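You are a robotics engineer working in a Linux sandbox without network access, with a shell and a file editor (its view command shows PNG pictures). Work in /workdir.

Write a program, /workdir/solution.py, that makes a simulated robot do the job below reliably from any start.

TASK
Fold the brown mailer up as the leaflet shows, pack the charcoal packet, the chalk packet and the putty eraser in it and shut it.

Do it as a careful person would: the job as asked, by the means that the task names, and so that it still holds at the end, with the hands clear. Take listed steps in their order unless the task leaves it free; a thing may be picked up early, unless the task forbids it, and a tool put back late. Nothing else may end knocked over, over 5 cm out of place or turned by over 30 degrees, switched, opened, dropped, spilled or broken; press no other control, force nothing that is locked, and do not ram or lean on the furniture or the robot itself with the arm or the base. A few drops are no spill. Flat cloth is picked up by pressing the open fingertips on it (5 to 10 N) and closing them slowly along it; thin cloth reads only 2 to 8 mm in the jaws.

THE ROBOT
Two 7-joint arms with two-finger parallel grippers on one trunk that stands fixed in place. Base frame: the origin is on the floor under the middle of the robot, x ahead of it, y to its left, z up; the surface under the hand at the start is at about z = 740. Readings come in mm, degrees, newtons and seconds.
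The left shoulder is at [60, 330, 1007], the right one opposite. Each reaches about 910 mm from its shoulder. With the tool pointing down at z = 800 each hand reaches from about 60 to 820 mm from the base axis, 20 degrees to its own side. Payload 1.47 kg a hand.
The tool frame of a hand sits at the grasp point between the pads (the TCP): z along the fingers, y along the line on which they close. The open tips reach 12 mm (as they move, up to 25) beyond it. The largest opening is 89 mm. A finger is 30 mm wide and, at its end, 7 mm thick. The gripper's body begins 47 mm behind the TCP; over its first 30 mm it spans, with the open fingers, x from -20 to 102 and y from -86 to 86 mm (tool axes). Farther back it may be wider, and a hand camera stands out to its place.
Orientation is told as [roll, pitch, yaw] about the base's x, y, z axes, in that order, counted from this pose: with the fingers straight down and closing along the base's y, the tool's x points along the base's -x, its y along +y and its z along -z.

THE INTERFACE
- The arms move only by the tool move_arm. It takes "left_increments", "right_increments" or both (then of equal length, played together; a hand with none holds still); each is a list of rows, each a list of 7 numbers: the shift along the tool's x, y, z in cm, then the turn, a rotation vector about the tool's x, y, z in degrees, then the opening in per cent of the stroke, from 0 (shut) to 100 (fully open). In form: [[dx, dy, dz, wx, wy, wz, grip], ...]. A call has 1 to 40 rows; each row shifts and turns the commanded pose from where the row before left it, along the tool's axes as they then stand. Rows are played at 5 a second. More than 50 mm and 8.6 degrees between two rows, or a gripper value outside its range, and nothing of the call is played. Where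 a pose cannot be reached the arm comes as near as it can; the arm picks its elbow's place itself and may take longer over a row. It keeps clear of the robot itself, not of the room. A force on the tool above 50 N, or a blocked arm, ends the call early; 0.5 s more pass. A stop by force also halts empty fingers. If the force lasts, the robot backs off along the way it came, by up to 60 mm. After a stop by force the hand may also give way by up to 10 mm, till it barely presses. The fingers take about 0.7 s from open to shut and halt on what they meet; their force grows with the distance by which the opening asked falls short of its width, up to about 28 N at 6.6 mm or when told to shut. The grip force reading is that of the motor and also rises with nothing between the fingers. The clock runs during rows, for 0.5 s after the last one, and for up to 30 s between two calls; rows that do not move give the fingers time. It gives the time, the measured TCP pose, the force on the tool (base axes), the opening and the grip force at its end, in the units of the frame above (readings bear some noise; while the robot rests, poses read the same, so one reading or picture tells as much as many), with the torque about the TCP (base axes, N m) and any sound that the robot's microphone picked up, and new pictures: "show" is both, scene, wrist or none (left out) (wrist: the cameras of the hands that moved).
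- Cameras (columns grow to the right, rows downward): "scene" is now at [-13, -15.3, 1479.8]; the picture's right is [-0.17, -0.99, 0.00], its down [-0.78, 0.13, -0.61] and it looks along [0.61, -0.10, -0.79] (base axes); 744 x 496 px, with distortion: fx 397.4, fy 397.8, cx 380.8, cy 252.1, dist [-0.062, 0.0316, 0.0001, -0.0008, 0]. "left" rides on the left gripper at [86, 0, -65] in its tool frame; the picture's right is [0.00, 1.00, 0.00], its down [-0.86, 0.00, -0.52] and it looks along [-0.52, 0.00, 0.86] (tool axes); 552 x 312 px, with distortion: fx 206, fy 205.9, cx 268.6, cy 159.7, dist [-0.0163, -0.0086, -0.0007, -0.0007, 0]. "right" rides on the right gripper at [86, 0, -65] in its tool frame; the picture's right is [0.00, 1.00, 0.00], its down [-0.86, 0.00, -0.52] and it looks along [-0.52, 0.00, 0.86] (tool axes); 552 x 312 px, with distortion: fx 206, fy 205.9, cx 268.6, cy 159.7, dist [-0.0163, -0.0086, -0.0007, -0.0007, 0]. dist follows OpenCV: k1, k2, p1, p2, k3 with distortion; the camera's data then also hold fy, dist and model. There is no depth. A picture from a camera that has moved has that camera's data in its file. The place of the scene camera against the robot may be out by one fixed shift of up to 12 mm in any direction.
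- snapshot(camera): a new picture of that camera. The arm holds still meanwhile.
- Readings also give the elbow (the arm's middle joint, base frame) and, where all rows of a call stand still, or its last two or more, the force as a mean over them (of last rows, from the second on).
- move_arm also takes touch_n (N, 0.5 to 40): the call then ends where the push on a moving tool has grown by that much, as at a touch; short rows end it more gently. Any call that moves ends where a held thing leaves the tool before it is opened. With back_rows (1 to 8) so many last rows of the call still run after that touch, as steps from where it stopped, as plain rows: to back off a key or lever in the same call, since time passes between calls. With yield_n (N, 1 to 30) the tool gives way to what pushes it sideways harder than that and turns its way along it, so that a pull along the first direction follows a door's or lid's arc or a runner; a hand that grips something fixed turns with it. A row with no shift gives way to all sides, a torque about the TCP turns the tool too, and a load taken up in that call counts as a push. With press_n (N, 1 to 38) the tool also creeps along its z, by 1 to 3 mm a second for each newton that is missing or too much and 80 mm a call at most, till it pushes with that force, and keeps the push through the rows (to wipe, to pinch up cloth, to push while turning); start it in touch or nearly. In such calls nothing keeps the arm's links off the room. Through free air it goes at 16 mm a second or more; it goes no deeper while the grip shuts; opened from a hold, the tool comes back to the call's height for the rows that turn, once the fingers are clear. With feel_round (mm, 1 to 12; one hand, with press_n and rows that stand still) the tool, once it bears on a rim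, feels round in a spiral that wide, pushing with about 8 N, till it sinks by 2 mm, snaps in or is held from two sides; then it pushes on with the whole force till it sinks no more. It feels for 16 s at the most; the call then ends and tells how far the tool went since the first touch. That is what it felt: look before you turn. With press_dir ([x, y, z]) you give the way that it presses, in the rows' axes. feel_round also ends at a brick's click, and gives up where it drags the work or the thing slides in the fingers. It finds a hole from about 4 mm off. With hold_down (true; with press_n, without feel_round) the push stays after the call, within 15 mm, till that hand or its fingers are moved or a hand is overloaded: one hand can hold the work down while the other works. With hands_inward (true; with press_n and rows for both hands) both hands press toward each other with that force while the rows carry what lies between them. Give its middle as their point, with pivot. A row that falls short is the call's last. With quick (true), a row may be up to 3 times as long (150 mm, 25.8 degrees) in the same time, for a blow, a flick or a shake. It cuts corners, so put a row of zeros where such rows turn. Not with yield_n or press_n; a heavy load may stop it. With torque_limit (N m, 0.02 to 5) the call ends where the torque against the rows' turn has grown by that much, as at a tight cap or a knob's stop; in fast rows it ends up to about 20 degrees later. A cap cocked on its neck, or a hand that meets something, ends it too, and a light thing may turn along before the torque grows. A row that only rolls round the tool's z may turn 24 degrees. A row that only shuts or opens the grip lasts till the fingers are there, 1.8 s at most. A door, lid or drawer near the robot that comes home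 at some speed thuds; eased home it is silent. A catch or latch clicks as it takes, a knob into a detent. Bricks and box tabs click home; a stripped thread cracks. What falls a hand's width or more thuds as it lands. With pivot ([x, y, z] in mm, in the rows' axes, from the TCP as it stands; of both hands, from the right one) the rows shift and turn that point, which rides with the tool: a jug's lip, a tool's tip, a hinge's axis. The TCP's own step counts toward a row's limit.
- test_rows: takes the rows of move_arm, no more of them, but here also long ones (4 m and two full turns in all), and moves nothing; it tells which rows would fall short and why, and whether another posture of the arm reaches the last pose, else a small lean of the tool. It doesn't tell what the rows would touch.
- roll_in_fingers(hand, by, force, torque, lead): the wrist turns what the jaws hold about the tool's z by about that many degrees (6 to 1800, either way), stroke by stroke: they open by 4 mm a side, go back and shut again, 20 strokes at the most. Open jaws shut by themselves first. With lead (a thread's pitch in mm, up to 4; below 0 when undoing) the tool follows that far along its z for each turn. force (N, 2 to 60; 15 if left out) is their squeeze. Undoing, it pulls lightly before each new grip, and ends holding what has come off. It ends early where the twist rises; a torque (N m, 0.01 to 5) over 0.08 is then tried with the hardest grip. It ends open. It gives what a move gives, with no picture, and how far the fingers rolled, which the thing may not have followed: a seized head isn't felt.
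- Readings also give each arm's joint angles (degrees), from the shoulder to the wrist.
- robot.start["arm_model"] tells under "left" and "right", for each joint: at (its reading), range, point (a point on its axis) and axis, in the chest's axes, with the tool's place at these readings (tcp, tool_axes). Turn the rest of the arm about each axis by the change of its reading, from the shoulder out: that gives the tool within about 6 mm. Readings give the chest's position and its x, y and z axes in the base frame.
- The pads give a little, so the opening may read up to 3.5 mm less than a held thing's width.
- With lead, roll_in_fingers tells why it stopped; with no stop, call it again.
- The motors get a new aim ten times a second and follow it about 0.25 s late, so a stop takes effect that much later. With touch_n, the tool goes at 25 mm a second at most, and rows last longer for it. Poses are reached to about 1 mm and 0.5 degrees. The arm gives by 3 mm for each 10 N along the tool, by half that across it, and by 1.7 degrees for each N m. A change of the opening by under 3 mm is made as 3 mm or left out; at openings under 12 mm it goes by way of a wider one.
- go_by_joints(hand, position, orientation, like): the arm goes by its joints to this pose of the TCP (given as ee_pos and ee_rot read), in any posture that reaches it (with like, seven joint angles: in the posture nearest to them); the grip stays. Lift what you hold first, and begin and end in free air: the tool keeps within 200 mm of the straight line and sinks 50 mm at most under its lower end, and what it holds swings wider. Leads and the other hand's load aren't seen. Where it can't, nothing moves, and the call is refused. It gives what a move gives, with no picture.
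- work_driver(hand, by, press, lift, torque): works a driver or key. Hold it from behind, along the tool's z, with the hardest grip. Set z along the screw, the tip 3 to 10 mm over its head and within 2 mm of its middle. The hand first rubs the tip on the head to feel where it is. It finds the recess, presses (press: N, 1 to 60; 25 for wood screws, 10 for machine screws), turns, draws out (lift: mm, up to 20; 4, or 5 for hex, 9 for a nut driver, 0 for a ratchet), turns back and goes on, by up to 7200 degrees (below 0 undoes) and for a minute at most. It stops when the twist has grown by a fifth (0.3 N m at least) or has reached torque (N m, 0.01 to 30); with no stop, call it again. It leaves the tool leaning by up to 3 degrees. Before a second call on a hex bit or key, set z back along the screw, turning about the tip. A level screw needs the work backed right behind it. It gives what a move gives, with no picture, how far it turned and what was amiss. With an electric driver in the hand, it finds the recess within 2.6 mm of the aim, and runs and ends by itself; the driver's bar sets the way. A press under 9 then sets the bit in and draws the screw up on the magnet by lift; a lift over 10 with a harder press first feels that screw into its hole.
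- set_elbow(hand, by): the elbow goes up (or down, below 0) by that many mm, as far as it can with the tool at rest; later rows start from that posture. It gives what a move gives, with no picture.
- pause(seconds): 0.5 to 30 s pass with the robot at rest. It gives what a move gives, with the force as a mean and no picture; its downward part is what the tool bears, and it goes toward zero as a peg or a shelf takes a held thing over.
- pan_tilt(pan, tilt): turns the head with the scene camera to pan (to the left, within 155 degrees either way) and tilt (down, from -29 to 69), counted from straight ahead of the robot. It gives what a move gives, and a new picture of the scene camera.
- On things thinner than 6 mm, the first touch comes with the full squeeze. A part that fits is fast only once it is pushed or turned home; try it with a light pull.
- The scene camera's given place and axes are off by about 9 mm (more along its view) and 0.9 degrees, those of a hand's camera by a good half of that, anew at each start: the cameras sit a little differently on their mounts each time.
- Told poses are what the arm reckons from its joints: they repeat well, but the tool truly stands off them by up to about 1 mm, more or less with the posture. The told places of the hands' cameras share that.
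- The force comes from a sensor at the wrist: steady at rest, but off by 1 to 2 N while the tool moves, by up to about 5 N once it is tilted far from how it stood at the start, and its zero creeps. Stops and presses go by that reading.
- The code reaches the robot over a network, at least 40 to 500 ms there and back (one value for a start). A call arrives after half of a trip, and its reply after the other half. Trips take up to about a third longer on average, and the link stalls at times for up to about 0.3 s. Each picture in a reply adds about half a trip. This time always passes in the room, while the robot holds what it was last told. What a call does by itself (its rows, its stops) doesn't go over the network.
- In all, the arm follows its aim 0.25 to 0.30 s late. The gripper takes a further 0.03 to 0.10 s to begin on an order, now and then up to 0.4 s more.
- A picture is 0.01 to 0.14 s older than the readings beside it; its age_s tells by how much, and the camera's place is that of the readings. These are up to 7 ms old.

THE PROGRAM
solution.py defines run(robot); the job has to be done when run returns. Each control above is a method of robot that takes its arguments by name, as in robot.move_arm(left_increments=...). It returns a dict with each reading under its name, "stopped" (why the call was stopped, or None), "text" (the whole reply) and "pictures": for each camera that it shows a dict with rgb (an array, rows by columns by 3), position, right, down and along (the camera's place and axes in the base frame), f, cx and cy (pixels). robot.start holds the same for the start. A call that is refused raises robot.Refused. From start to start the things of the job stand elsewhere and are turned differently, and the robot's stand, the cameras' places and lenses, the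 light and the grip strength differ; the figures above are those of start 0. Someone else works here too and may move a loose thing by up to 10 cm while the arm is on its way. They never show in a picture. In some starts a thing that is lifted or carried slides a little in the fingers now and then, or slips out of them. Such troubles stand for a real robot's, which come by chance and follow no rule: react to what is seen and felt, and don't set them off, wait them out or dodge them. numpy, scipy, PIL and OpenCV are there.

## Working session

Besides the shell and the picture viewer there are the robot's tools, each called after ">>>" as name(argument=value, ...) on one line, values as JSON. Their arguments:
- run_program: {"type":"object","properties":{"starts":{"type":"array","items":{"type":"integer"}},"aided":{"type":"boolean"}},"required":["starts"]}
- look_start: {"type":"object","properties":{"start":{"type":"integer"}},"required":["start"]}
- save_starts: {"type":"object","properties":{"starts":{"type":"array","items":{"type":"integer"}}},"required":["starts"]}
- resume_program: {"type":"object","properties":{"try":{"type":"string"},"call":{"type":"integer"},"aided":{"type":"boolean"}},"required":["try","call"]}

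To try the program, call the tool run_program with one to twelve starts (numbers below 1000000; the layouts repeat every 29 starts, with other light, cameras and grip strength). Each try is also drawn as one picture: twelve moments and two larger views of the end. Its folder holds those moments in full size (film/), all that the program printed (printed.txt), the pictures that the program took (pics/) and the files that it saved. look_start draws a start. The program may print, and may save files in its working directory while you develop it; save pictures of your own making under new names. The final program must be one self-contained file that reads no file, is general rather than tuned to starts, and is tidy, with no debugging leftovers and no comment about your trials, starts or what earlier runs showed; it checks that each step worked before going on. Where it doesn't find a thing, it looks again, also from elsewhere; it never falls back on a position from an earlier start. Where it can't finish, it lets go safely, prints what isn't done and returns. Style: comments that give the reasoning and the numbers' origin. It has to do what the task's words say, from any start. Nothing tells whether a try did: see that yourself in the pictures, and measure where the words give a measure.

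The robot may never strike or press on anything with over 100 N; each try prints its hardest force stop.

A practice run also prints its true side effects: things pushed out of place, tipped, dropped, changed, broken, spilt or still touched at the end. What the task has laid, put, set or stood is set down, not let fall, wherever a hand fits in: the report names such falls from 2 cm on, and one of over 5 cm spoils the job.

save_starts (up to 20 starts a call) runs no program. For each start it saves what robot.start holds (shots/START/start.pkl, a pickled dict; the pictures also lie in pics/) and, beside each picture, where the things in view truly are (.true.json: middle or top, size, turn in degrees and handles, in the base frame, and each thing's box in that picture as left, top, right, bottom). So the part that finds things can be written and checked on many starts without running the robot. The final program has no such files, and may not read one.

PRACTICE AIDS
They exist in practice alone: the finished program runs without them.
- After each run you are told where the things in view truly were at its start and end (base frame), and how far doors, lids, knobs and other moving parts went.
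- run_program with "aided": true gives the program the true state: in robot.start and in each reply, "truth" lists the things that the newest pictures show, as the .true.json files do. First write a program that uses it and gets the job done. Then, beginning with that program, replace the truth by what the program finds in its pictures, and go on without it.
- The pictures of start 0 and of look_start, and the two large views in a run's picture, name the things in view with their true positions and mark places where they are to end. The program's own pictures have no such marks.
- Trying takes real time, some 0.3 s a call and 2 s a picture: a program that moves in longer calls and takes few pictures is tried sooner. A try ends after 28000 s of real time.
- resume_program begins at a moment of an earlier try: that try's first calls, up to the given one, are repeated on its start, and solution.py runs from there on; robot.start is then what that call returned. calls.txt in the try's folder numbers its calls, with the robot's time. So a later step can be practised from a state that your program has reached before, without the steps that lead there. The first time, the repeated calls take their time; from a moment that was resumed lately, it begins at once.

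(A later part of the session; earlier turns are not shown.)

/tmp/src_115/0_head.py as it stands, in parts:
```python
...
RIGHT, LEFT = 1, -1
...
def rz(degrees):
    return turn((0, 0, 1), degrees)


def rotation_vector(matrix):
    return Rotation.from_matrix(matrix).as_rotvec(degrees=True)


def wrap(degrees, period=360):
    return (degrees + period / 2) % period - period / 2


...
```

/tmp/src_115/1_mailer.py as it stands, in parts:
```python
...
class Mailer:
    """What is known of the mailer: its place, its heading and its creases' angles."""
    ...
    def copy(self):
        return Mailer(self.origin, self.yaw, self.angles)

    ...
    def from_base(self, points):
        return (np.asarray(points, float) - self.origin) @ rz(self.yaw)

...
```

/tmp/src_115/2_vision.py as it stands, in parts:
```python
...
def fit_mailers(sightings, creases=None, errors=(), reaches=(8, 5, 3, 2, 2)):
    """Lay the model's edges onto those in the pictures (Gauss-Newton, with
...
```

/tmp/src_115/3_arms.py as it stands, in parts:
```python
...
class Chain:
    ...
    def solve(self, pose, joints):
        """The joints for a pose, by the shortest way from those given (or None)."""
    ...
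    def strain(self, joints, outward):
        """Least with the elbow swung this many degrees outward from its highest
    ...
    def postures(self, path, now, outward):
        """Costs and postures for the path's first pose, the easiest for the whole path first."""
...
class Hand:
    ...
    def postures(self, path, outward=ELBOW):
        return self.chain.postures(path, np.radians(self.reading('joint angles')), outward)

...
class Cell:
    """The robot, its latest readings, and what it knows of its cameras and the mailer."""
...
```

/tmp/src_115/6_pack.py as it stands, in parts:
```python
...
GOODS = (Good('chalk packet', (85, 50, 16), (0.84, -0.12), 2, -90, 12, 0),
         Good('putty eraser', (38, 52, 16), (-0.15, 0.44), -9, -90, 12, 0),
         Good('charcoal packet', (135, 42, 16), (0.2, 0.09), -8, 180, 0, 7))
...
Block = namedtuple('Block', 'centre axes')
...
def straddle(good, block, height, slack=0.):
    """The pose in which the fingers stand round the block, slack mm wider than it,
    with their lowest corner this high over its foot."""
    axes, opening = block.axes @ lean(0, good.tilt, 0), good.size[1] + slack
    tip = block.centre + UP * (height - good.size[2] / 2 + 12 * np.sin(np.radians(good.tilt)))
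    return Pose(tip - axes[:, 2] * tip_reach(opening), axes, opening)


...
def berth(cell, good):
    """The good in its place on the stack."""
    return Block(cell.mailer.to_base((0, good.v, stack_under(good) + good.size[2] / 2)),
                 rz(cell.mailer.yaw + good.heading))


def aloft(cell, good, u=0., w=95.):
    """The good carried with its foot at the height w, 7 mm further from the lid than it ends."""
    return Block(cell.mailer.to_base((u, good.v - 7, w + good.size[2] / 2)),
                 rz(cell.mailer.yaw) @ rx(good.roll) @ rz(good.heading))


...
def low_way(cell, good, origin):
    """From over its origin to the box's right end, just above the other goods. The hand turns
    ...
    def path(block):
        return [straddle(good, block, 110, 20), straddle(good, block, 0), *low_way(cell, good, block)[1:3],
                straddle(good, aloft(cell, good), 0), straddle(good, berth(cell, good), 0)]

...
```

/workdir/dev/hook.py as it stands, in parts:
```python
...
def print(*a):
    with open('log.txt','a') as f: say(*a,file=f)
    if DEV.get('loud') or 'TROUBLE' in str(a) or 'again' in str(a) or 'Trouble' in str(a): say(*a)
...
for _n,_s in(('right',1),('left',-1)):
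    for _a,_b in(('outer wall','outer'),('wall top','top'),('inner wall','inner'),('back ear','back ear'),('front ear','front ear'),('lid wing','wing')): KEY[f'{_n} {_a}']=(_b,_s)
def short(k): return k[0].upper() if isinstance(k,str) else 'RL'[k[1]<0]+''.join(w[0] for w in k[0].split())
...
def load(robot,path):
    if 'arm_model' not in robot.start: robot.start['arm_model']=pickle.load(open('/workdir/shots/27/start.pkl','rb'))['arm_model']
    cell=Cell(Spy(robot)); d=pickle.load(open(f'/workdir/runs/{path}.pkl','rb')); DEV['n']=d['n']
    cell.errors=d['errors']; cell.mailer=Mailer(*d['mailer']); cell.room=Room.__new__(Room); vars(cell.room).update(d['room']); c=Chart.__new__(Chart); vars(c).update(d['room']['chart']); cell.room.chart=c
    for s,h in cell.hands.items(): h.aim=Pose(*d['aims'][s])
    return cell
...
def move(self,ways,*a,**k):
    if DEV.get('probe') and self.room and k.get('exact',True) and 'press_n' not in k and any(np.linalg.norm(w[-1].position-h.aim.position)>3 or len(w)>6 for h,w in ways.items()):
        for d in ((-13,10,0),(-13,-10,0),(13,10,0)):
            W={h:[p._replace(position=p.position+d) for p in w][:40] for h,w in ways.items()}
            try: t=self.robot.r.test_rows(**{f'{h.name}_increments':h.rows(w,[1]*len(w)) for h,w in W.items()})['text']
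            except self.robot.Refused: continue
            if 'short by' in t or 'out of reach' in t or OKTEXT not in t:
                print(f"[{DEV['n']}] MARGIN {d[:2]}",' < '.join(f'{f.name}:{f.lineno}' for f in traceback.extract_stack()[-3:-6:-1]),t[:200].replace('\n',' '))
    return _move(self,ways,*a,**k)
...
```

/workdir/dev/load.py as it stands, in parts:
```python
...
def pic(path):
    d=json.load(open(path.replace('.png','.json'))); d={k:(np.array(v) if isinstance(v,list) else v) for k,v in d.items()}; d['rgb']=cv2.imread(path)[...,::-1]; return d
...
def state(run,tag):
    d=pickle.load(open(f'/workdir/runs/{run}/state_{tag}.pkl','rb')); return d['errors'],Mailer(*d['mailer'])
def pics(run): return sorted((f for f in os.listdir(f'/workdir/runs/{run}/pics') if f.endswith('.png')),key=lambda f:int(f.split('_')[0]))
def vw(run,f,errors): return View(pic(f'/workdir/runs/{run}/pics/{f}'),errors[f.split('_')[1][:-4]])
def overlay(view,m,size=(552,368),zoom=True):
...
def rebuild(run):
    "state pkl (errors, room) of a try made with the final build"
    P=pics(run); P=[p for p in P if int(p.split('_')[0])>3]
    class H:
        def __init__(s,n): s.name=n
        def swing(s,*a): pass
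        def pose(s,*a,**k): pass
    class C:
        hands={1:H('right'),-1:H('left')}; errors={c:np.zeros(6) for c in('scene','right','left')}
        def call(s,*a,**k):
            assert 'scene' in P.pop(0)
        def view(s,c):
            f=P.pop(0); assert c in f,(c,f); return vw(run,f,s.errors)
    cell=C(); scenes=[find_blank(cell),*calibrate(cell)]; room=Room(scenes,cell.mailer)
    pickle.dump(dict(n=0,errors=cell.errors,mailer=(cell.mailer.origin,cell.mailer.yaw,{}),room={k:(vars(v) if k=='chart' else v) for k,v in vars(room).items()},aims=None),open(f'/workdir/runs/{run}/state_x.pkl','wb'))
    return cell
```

```bash
cd /workdir; sed -n 76,90p dev/hook.py
```

```text
        save(cell,n)
    say('ALL DONE')
_wait=Cell.wait
def wait(cell,s):
    _wait(cell,s)
    if not DEV['quiet']: cell.view('scene'); log(cell,'held',*cell.hands.values())
Cell.wait=wait
def good_err(good,b):
    t=DEV['T'].get(good.name)
    if b is None: return 'None'
    yaw=np.degrees(np.arctan2(b.axes[1,0],b.axes[0,0]))-(90 if good.size[0]<good.size[1] else 0)
    if not t: return f'{b.centre} {yaw:.0f}'
    return f"err{b.centre-t['centre']} {wrap(yaw-t['yaw'],180):.1f} pitch{np.degrees(np.arcsin(b.axes[2,0])):.1f}/{t['tilt']}"
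_fit_good=fit_good
def fit_good(cell,view,good,guess,free):
```

```bash
cd /workdir; cat > /tmp/a.py <<'E'
import sys
exec(open('/workdir/dev/load.py').read())
run=sys.argv[1]
if not os.path.exists(f'runs/{run}/state_x.pkl'): rebuild(run)
E,_=state(run,'x')
P=[p for p in pics(run) if 'left' in p]
# the first left picture low down with camera at w~91
prev=None
for p in P:
    d=json.load(open(f'runs/{run}/pics/'+p.replace('.png','.json')))
    if abs(d['position'][2]-740-91)<4 and prev and abs(prev[1]['position'][2]-740-216)<4: break
    prev=(p,d)
else: sys.exit(run+' none')
ax=np.array(d['right']); yaw=np.degrees(np.arctan2(ax[1],ax[0])); yaw=wrap(yaw+90,180)-90
m=Mailer((0,0,740),yaw,{'front':70,'back':69,('back ear',-1):82,('front ear',-1):82}); m.origin[:2]=(np.array(d['position'])-rz(yaw)@(-90,-103.5,0))[:2]
out=[]
for q in (prev[0],p):
    n=int(q.split('_')[0])-2
    V=[vw(run,f'{n+i:03d}_{c}.png',E) for i,c in enumerate(('scene','right','left'))]
    m=fit_mailers([(m,V)],{'front':3,'back':4}).mailers[0]
    out.append(f"yaw{m.yaw-yaw:5.1f} F{m.angles['front']:.0f} B{m.angles['back']:.1f} cam{m.from_base(d['position'])-(-90,-103.5,90.9)}")
print(run,*out)
E
ls -d runs/115_* runs/110_* runs/108_* | sed 's/runs.//' | xargs -P 4 -n1 python3 /tmp/a.py 2>&1 | sort; nproc
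```

```text
108_start2050 yaw  0.1 F71 B67.4 cam[-1.3 -1.1  0.6] yaw -0.5 F71 B67.7 cam[-5.  -2.   0.6]
108_start2081 yaw -0.0 F70 B69.5 cam[-0.1 -0.8  0.6] yaw -0.8 F69 B69.4 cam[-2.3 -1.3  0.6]
108_start2111 yaw -0.1 F71 B67.6 cam[-0.   0.6  0.8] yaw  0.1 F71 B67.6 cam[-6.7 -0.2  0.8]
108_start2141 yaw  0.0 F72 B66.5 cam[ 1.4 -0.9  1.8] yaw  0.6 F72 B66.7 cam[-7.7 -0.6  1.8]
108_start2173 yaw  0.0 F71 B66.4 cam[-1.3 -0.4 -0.1] yaw  0.2 F72 B66.4 cam[-6.1 -0.7 -0.1]
108_start2182 yaw  0.1 F70 B70.0 cam[-0.2 -0.2  0.4] yaw  0.1 F70 B69.5 cam[-6.6 -1.5  0.4]
108_start2225 yaw -0.1 F70 B69.6 cam[-0.9  0.3  0.7] yaw -0.1 F70 B69.6 cam[-5.2 -0.4  0.7]
108_start2261 yaw  0.0 F71 B66.7 cam[-0.1  0.9  0.1] yaw  1.5 F71 B66.6 cam[-8.9  0.8  0.1]
108_start2278 yaw  0.2 F71 B68.3 cam[-0.1 -0.2  0.4] yaw -0.0 F71 B68.3 cam[-5.4 -0.7  0.4]
108_start2306 yaw -0.1 F71 B67.2 cam[0.2 1.7 0.4] yaw  0.8 F71 B67.3 cam[-7.7  1.2  0.4]
108_start2320 yaw -0.0 F71 B69.8 cam[-0.8 -0.9 -0.6] yaw  0.2 F72 B69.8 cam[-5.6 -0.8 -0.6]
108_start2354 yaw  0.2 F71 B69.3 cam[-0.8  0.   0.3] yaw  0.3 F71 B69.1 cam[-5.7 -0.4  0.3]
110_start3037 yaw  0.2 F70 B66.6 cam[-0.7  1.2 -0.4] yaw  1.2 F70 B66.8 cam[-7.4  1.3 -0.4]
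110_start3073 yaw  0.1 F72 B65.9 cam[-2.6 -0.3  0.7] yaw -1.0 F72 B66.0 cam[-3.  -1.3  0.7]
110_start3089 none
110_start3109 yaw  0.3 F71 B67.5 cam[ 0.6 -0.3  1.3] yaw  0.7 F71 B67.6 cam[-6.9 -0.1  1.3]
110_start3134 yaw  0.2 F70 B68.6 cam[-0.5  0.2  0.1] yaw  1.2 F70 B68.5 cam[-7.5  0.6  0.1]
110_start3165 yaw  0.0 F70 B67.6 cam[0.5 1.  0.5] yaw  1.4 F71 B67.4 cam[-6.9  1.5  0.5]
110_start3199 yaw -0.2 F71 B70.9 cam[-0.1  0.9  1. ] yaw  0.9 F71 B70.4 cam[-5.7  1.1  1. ]
110_start3236 yaw  0.1 F70 B68.7 cam[-1.3 -0.4  0.5] yaw  0.4 F70 B68.8 cam[-6.8 -0.3  0.5]
110_start3273 yaw -0.1 F70 B67.3 cam[-0.6 -0.7  0.5] yaw -0.4 F70 B67.5 cam[-6.2 -1.4  0.5]
110_start3303 yaw -0.1 F71 B68.1 cam[ 1.9 -0.3  1.9] yaw  0.4 F71 B68.1 cam[-7.7 -0.2  1.9]
110_start3324 yaw  0.1 F72 B68.0 cam[0.7 2.1 0.6] yaw  2.0 F72 B68.8 cam[-9.2  2.3  0.6]
110_start3345 yaw -0.0 F70 B68.8 cam[ 0.2 -0.9  0.9] yaw  0.7 F70 B68.6 cam[-7.1 -0.3  0.9]
115_start4075 yaw  0.0 F71 B67.6 cam[ 0.9 -0.9  1.1] yaw -0.9 F71 B67.9 cam[-4.2 -1.7  1.1]
115_start4114 yaw  0.2 F70 B70.6 cam[-0.5 -1.2  0.7] yaw -0.4 F70 B70.5 cam[-3.6 -1.2  0.7]
115_start4124 yaw -0.2 F70 B68.1 cam[ 0.8 -0.3  1.1] yaw -0.1 F70 B68.4 cam[-5.7 -0.8  1.1]
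115_start4170 yaw -0.1 F70 B69.3 cam[ 0.2 -1.1  1. ] yaw -0.6 F71 B68.7 cam[-4.  -1.2  1. ]
115_start4193 yaw  0.3 F70 B66.7 cam[ 0.2 -1.4  0.9] yaw -0.6 F70 B67.0 cam[-0.2 -4.1  0.9]
115_start4212 yaw  0.3 F71 B67.2 cam[ 0.2 -0.2 -0.4] yaw  0.4 F71 B67.0 cam[-5.  -0.3 -0.4]
115_start4253 yaw -0.2 F71 B67.3 cam[-0.9 -1.1 -0.5] yaw -0.5 F71 B67.3 cam[-4.  -1.3 -0.5]
115_start4266 yaw  0.2 F71 B67.9 cam[-0.6 -2.1 -0.4] yaw  0.3 F71 B67.5 cam[-4.1 -1.3 -0.4]
115_start4300 yaw -0.3 F70 B66.4 cam[ 1.3 -0.1  0.9] yaw  0.2 F70 B66.1 cam[-6.3  0.1  0.9]
115_start4333 yaw -0.2 F70 B68.4 cam[-0.3  0.1  0.6] yaw -0.1 F70 B68.4 cam[-6.2 -0.4  0.6]
115_start4351 yaw  0.2 F71 B68.4 cam[-1.2 -0.3 -0.4] yaw -0.0 F70 B68.4 cam[-4.2 -0.9 -0.4]
115_start4392 yaw -0.2 F69 B70.0 cam[ 1.5 -0.9  0.5] yaw -0.5 F70 B69.7 cam[-2.  -0.8  0.5]
2
```

```bash
cd /workdir; grep -v "snapshot\|test_rows" runs/115_start4170/calls.txt | awk '$1>300 && $1<440' | cut -c1-160 | tr '\n' ';' | sed 's/ s move_arm//g'; echo; grep -i "stop\|force" runs/115_start4170/calls.txt | head; cat runs/115_start4170/printed.txt
```

```text
301 644.2;302 645.7;303 648.9;304 650.6;305 652.7;306 661.8 s go_by_joints;311 666.5;312 671.0 s go_by_joints;314 673.6;316 675.8;318 678.0;320 680.0;321 682.7;322 683.8;323 685.7;324 693.5;328 697.7;329 700.6;330 701.6;331 702.7;332 704.4;333 705.5;334 706.5;339 710.8;340 713.2 s go_by_joints;342 717.8;344 721.4;345 723.1;346 724.8;347 728.8 s go_by_joints;349 731.6;350 733.5 s go_by_joints;352 735.6 s go_by_joints;354 740.1 s go_by_joints;356 742.6;358 744.6;360 747.2;362 749.2;363 752.0;364 753.1;365 755.1;366 757.6;370 762.8;372 764.8;373 770.0;374 771.7;375 774.0;377 778.4;378 780.1;383 785.0;384 788.4 s go_by_joints;386 790.7;388 792.9;390 795.3;392 797.3;393 799.8;394 800.9;395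 802.6;396 806.9;400 812.0;402 813.8;403 818.8;404 820.4;405 822.5;407 826.9;408 828.6;413 832.8;414 837.0 s go_by_joints;416 840.0;418 841.9;420 844.1;422 846.1;423 848.9;424 850.0;425 851.6;426 855.8;430 861.1;432 863.0;433 867.0;434 869.1;435 870.9;437 875.0;438 876.7;439 878.3;
The chalk packet: a pose was out of reach. Trying again.
The mailer is folded, packed and shut.
```

View /workdir/runs/115_start4170/film.png

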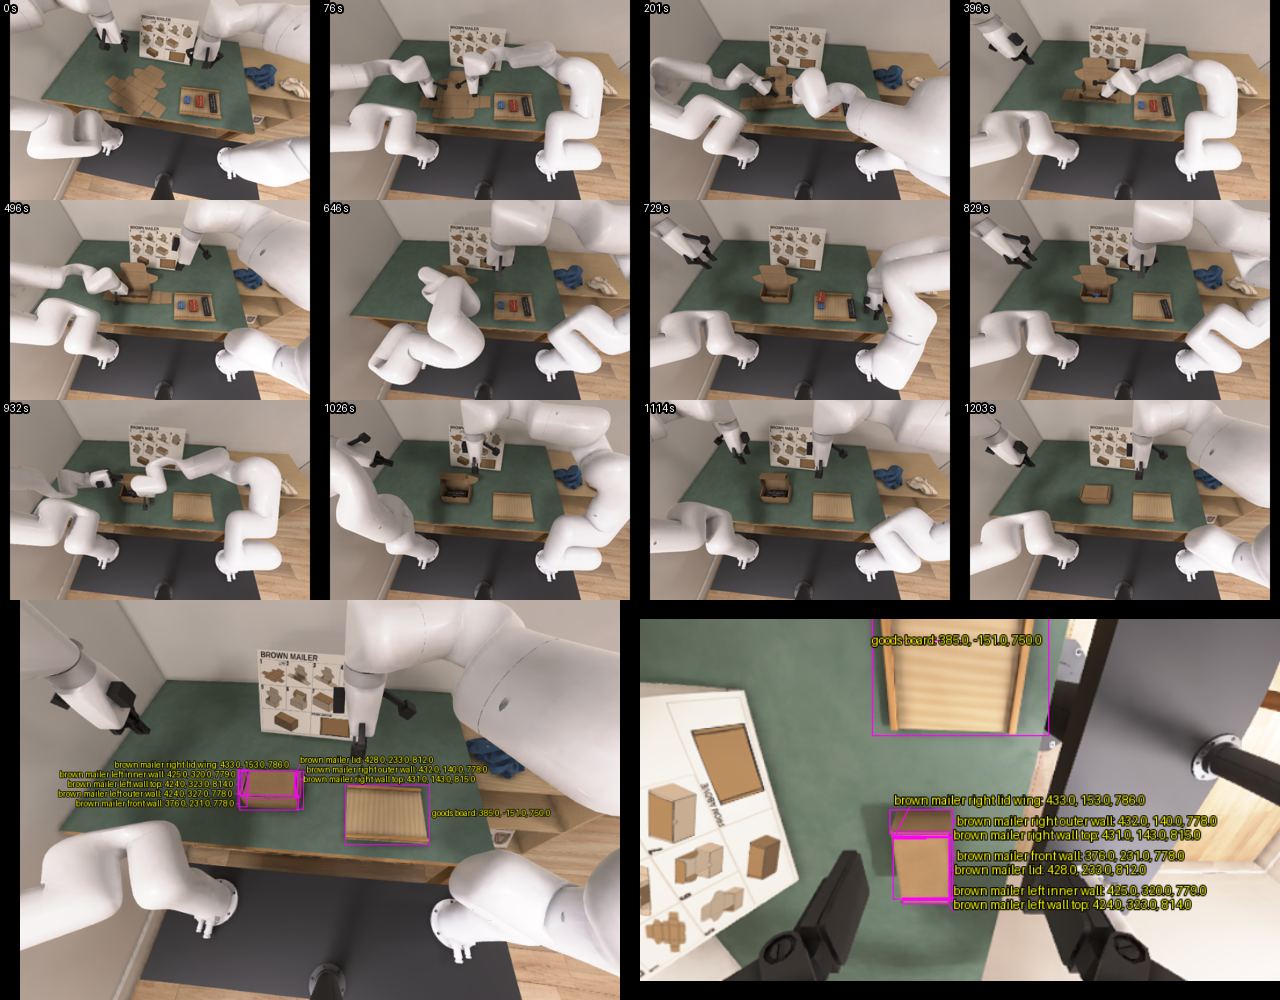

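```bash
cd /workdir; awk '$1>=306 && $1<=362' runs/115_start4170/calls.txt | tr '\n' ';'; echo; ls runs/115_start4170/film; cat > /tmp/a.py <<'E'
exec(open('/workdir/dev/load.py').read())
run='115_start4170'
calls=[l.split() for l in open(f'runs/{run}/calls.txt') if 'snapshot' in l]
P=pics(run)[4:]
print(len(calls),len(P))
ims=[]
for c,p in zip(calls,P):
    if 306<=int(c[0])<=362:
        d=pic(f'runs/{run}/pics/{p}')
        ax=np.array([d['right'],d['down'],d['along']]).T
        if 'right' in p:
            R=ax@np.array([[0,1,0],[-.86,0,-.52],[-.52,0,.86]]); tcp=d['position']-R@(86,0,-65)
            print(c[0],c[1],p,tcp,R[:,0].round(2),R[:,2].round(2))
        if 'left' not in p:
            im=cv2.resize(d['rgb'][...,::-1].copy(),(414,250),interpolation=cv2.INTER_AREA); cv2.putText(im,c[0],(5,20),0,.7,(0,255,255),2); ims.append(im)
while len(ims)%4: ims.append(ims[0]*0)
cv2.imwrite('/tmp/v.png',np.vstack([np.hstack(ims[i:i+4]) for i in range(0,len(ims),4)]))
E
python3 /tmp/a.py
```

```text
306 661.8 s go_by_joints;307 662.2 s snapshot;308 662.7 s snapshot;309 663.2 s snapshot;310 664.0 s snapshot;311 666.5 s move_arm;312 671.0 s go_by_joints;313 671.3 s test_rows;314 673.6 s move_arm;315 673.9 s snapshot;316 675.8 s move_arm;317 676.1 s snapshot;318 678.0 s move_arm;319 678.4 s snapshot;320 680.0 s move_arm;321 682.7 s move_arm;322 683.8 s move_arm;323 685.7 s move_arm;324 693.5 s move_arm;325 693.9 s snapshot;326 694.4 s snapshot;327 694.9 s snapshot;328 697.7 s move_arm;329 700.6 s move_arm;330 701.6 s move_arm;331 702.7 s move_arm;332 704.4 s move_arm;333 705.5 s move_arm;334 706.5 s move_arm;335 706.9 s snapshot;336 707.5 s snapshot;337 708.0 s snapshot;338 708.6 s snapshot;339 710.8 s move_arm;340 713.2 s go_by_joints;341 713.6 s test_rows;342 717.8 s move_arm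;343 718.2 s snapshot;344 721.4 s move_arm;345 723.1 s move_arm;346 724.8 s move_arm;347 728.8 s go_by_joints;348 729.1 s snapshot;349 731.6 s move_arm;350 733.5 s go_by_joints;351 733.9 s test_rows;352 735.6 s go_by_joints;353 735.9 s test_rows;354 740.1 s go_by_joints;355 740.5 s test_rows;356 742.6 s move_arm;357 742.9 s snapshot;358 744.6 s move_arm;359 744.9 s snapshot;360 747.2 s move_arm;361 747.6 s snapshot;362 749.2 s move_arm;
00_0s.png
01_76s.png
02_201s.png
03_396s.png
04_496s.png
05_646s.png
06_729s.png
07_829s.png
08_932s.png
09_1026s.png
10_1114s.png
11_1203s.png
181 181
308 662.7 336_right.png [ 391.3  -24.4 1082.8] [-1.  -0.  -0.3] [ 0.3 -0.  -1. ]
315 673.9 343_right.png [ 389.1 -153.5  939.2] [ 1.   0.1 -0.2] [-0.2 -0.  -1. ]
317 676.1 345_right.png [ 389.3 -156.1  879.1] [ 1.   0.  -0.2] [-0.2 -0.  -1. ]
319 678.4 347_right.png [ 389.6 -155.5  814.1] [ 1.   0.  -0.2] [-0.2 -0.  -1. ]
326 694.4 354_right.png [435.1   1.4 803.3] [-1.  -0.  -0.2] [ 0.2  0.  -1. ]
336 707.5 364_right.png [432.9 -71.8 810.2] [-1.   0.1 -0.2] [ 0.2 -0.  -1. ]
357 742.9 385_right.png [442.8 -72.4 938.6] [-1.   0.1 -0.2] [ 0.2 -0.  -1. ]
359 744.9 387_right.png [433.  -68.  895.9] [-1.   0.1 -0.2] [ 0.2 -0.  -1. ]
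361 747.6 389_right.png [434.1 -68.7 829.5] [-1.   0.1 -0.2] [ 0.2 -0.  -1. ]
```

View /tmp/v.png

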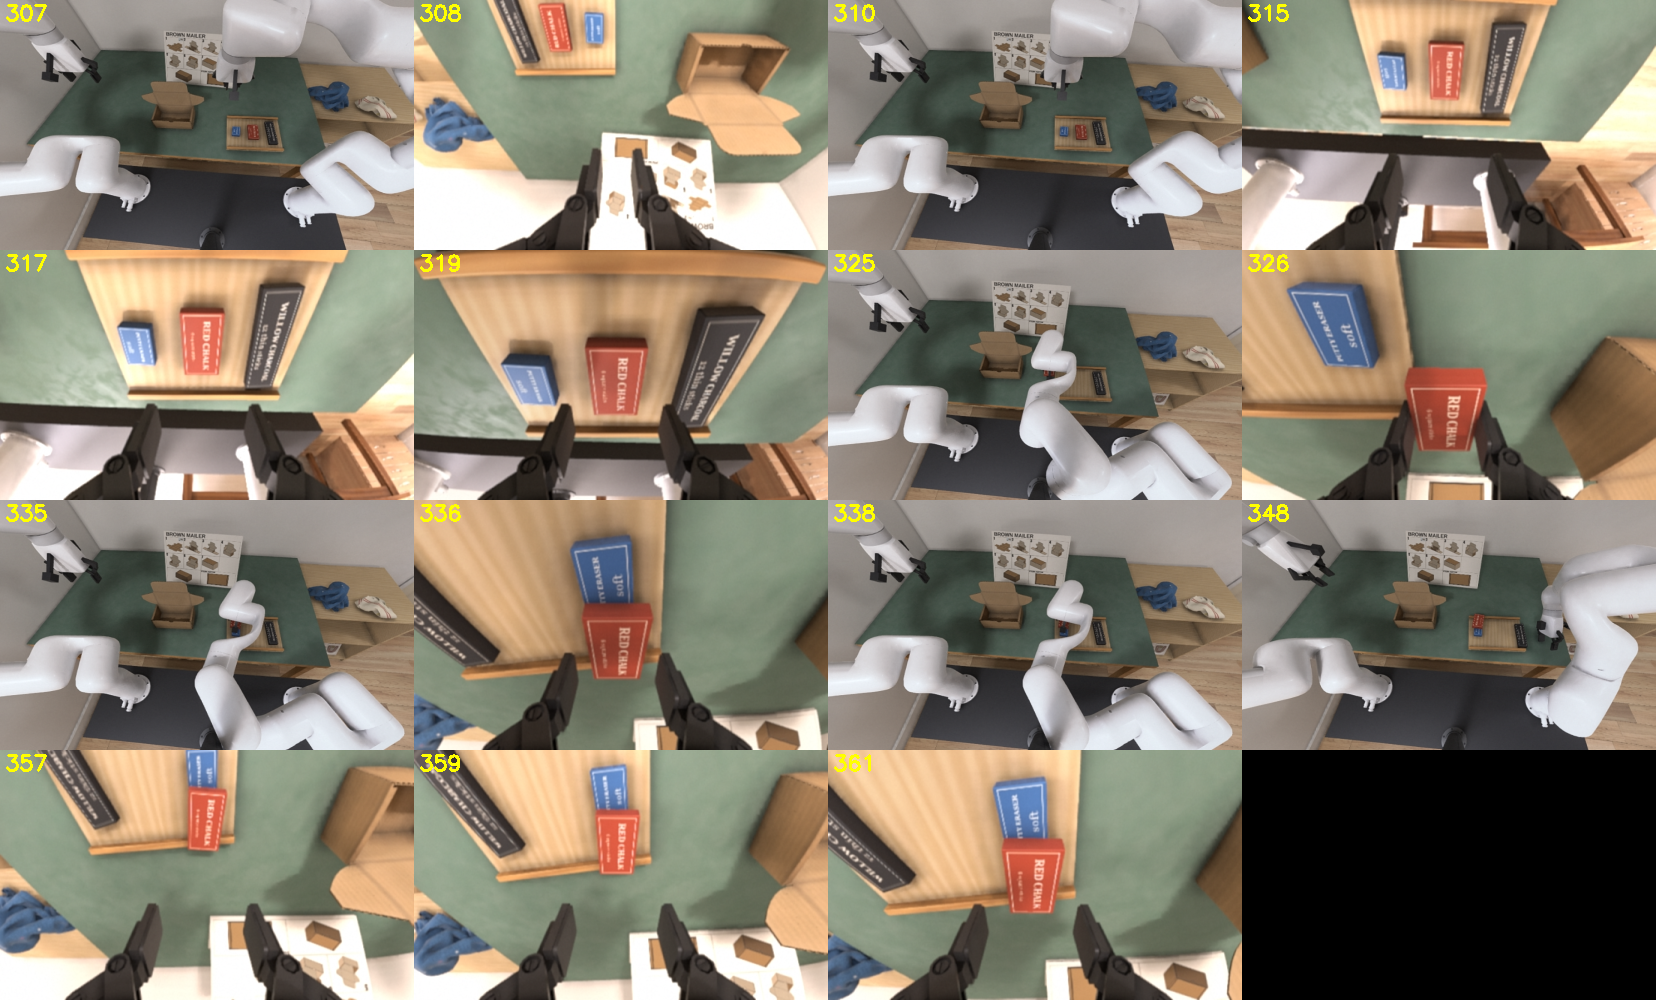

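```bash
cd /workdir; cat > /tmp/a.py <<'E'
exec(open('/workdir/dev/load.py').read())
st=pickle.load(open('/workdir/shots/27/start.pkl','rb'))
class R: start=st
cell=Cell(R); cell.mailer=Mailer((428,233,740),-88,{'front':90,'back':90,**{(k,s):90 for s in(1,-1) for k in('outer','top','inner','front ear','back ear')}})
hand=cell.hands[RIGHT]
print(hand.chain.axes[6]@hand.chain.tool[:,2])
good=GOODS[0]
def path(block):
    return [straddle(good, block, 110, 20), straddle(good, block, 0), *low_way(cell, good, block)[1:3],
                straddle(good, aloft(cell, good), 0), straddle(good, berth(cell, good), 0)]
for yaw in (-178,0,1,2,3,4,5):
    b=Block(np.array([386,-155,757.]),rz(yaw)); p=path(b); r=hand.postures(p)
    print(yaw,'turn',rotation_vector(p[3].axes@p[2].axes.T),'cost',r[0][0],r[0][1])
    q=np.radians(r[0][1]); 
    for x in p[1:]:
        q=hand.chain.solve(x,q); print('     ',np.degrees(q),round(hand.chain.strain(q,45),1))
E
python3 /tmp/a.py
```

```text
1.0000070249764488
-178 turn [ 0. -0.  0.] cost 1.2966094234866643 [-70.6  66.1 110.5 148.7 -72.6  77.3 -99.7]
      [-64.3  64.5  88.8 151.3 -91.1  66.2 -92.5] 0.7
      [-67.1  63.9  95.5 151.5 -85.   68.3 -94.9] 0.8
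      [-43.2  61.6  87.3 133.9 -83.3  68.2 -90.9] 0.5
      [ 19.9  66.1  74.3  75.3 -74.8  81.9 -90.3] 0.5
      [ 20.6  73.3  68.8  76.1 -80.3  74.6 -88.1] 0.5
0 turn [   0.   -0. -178.] cost 168.31354756610733 [ 80.1  -5.7 -54.2 134.4   0.8  59.7  26. ]
      [ 77.9  17.2 -51.5 137.9  26.7  45.6   5.2] 5.5
      [ 82.   11.  -56.5 137.8  19.   48.8  11. ] 4.9
      [115.5  36.5 -74.8 137.   53.1  34.  179.5] 118.1
      [ 99.3  59.  -62.5  77.6  45.   64.1 215.7] 143.1
      [ 96.6  66.4 -56.9  78.2  49.9  55.8 214.3] 142.1
1 turn [   0.    0. -179.] cost 168.3311608271895 [ 79.7  -5.5 -53.7 134.3   0.8  59.8  25.1]
      [ 77.5  17.1 -51.  137.9  26.2  45.5   4.7] 5.5
      [ 81.6  10.9 -56.  137.7  18.6  48.9  10.4] 4.9
      [115.4  36.  -74.6 137.1  52.5  33.6 179.9] 118.1
      [ 99.2  58.8 -62.2  77.6  44.7  63.9 215.8] 143.1
      [ 96.5  66.3 -56.6  78.3  49.6  55.6 214.4] 142.1
2 turn [  -0.   -0. -180.] cost 0.9480081377919436 [-67.   32.   97.9 132.9 -27.6  66.1  47.7]
      [-45.6  31.9  69.9 137.  -34.4  48.9  49.1] 0.4
      [-51.9  28.8  77.7 136.7 -29.5  52.6  46.4] 0.4
      [-42.5  54.1  84.7 134.1 -79.   61.4 -91.9] 0.1
      [ 21.2  62.5  69.1  75.5 -69.8  78.4 -91.2] 0.2
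      [ 22.2  69.7  63.6  76.3 -75.3  71.  -88.7] 0.2
3 turn [  0.  -0. 179.] cost 0.9464981250212091 [-66.8  31.9  97.8 132.8 -27.7  66.3  46.8]
      [-45.4  31.9  69.8 136.9 -34.6  49.1  48.4] 0.4
      [-51.7  28.8  77.7 136.6 -29.7  52.8  45.6] 0.4
      [-42.5  54.   84.6 134.1 -78.9  61.3 -91.9] 0.1
      [ 21.2  62.4  69.   75.5 -69.7  78.4 -91.2] 0.2
      [ 22.3  69.7  63.6  76.3 -75.3  70.9 -88.7] 0.2
4 turn [  0.   0. 178.] cost 0.9480464068543676 [-66.7  32.   97.9 132.7 -27.9  66.4  46. ]
      [-45.2  31.9  69.8 136.8 -34.7  49.3  47.5] 0.4
      [-51.5  28.8  77.6 136.5 -29.8  52.9  44.8] 0.4
      [-42.5  53.8  84.6 134.1 -78.8  61.2 -91.9] 0.1
      [ 21.2  62.4  68.9  75.6 -69.6  78.3 -91.3] 0.2
      [ 22.3  69.6  63.4  76.3 -75.2  70.9 -88.8] 0.2
5 turn [ -0.   0. 177.] cost 0.9467406483372827 [-66.5  31.9  97.7 132.6 -28.   66.5  45.1]
      [-45.   31.9  69.7 136.7 -34.8  49.5  46.8] 0.4
      [-51.3  28.8  77.5 136.4 -29.9  53.1  44. ] 0.4
      [-42.5  53.7  84.5 134.1 -78.7  61.1 -92. ] 0.1
      [ 21.3  62.3  68.8  75.6 -69.5  78.3 -91.3] 0.2
      [ 22.3  69.6  63.4  76.3 -75.1  70.8 -88.8] 0.2
```

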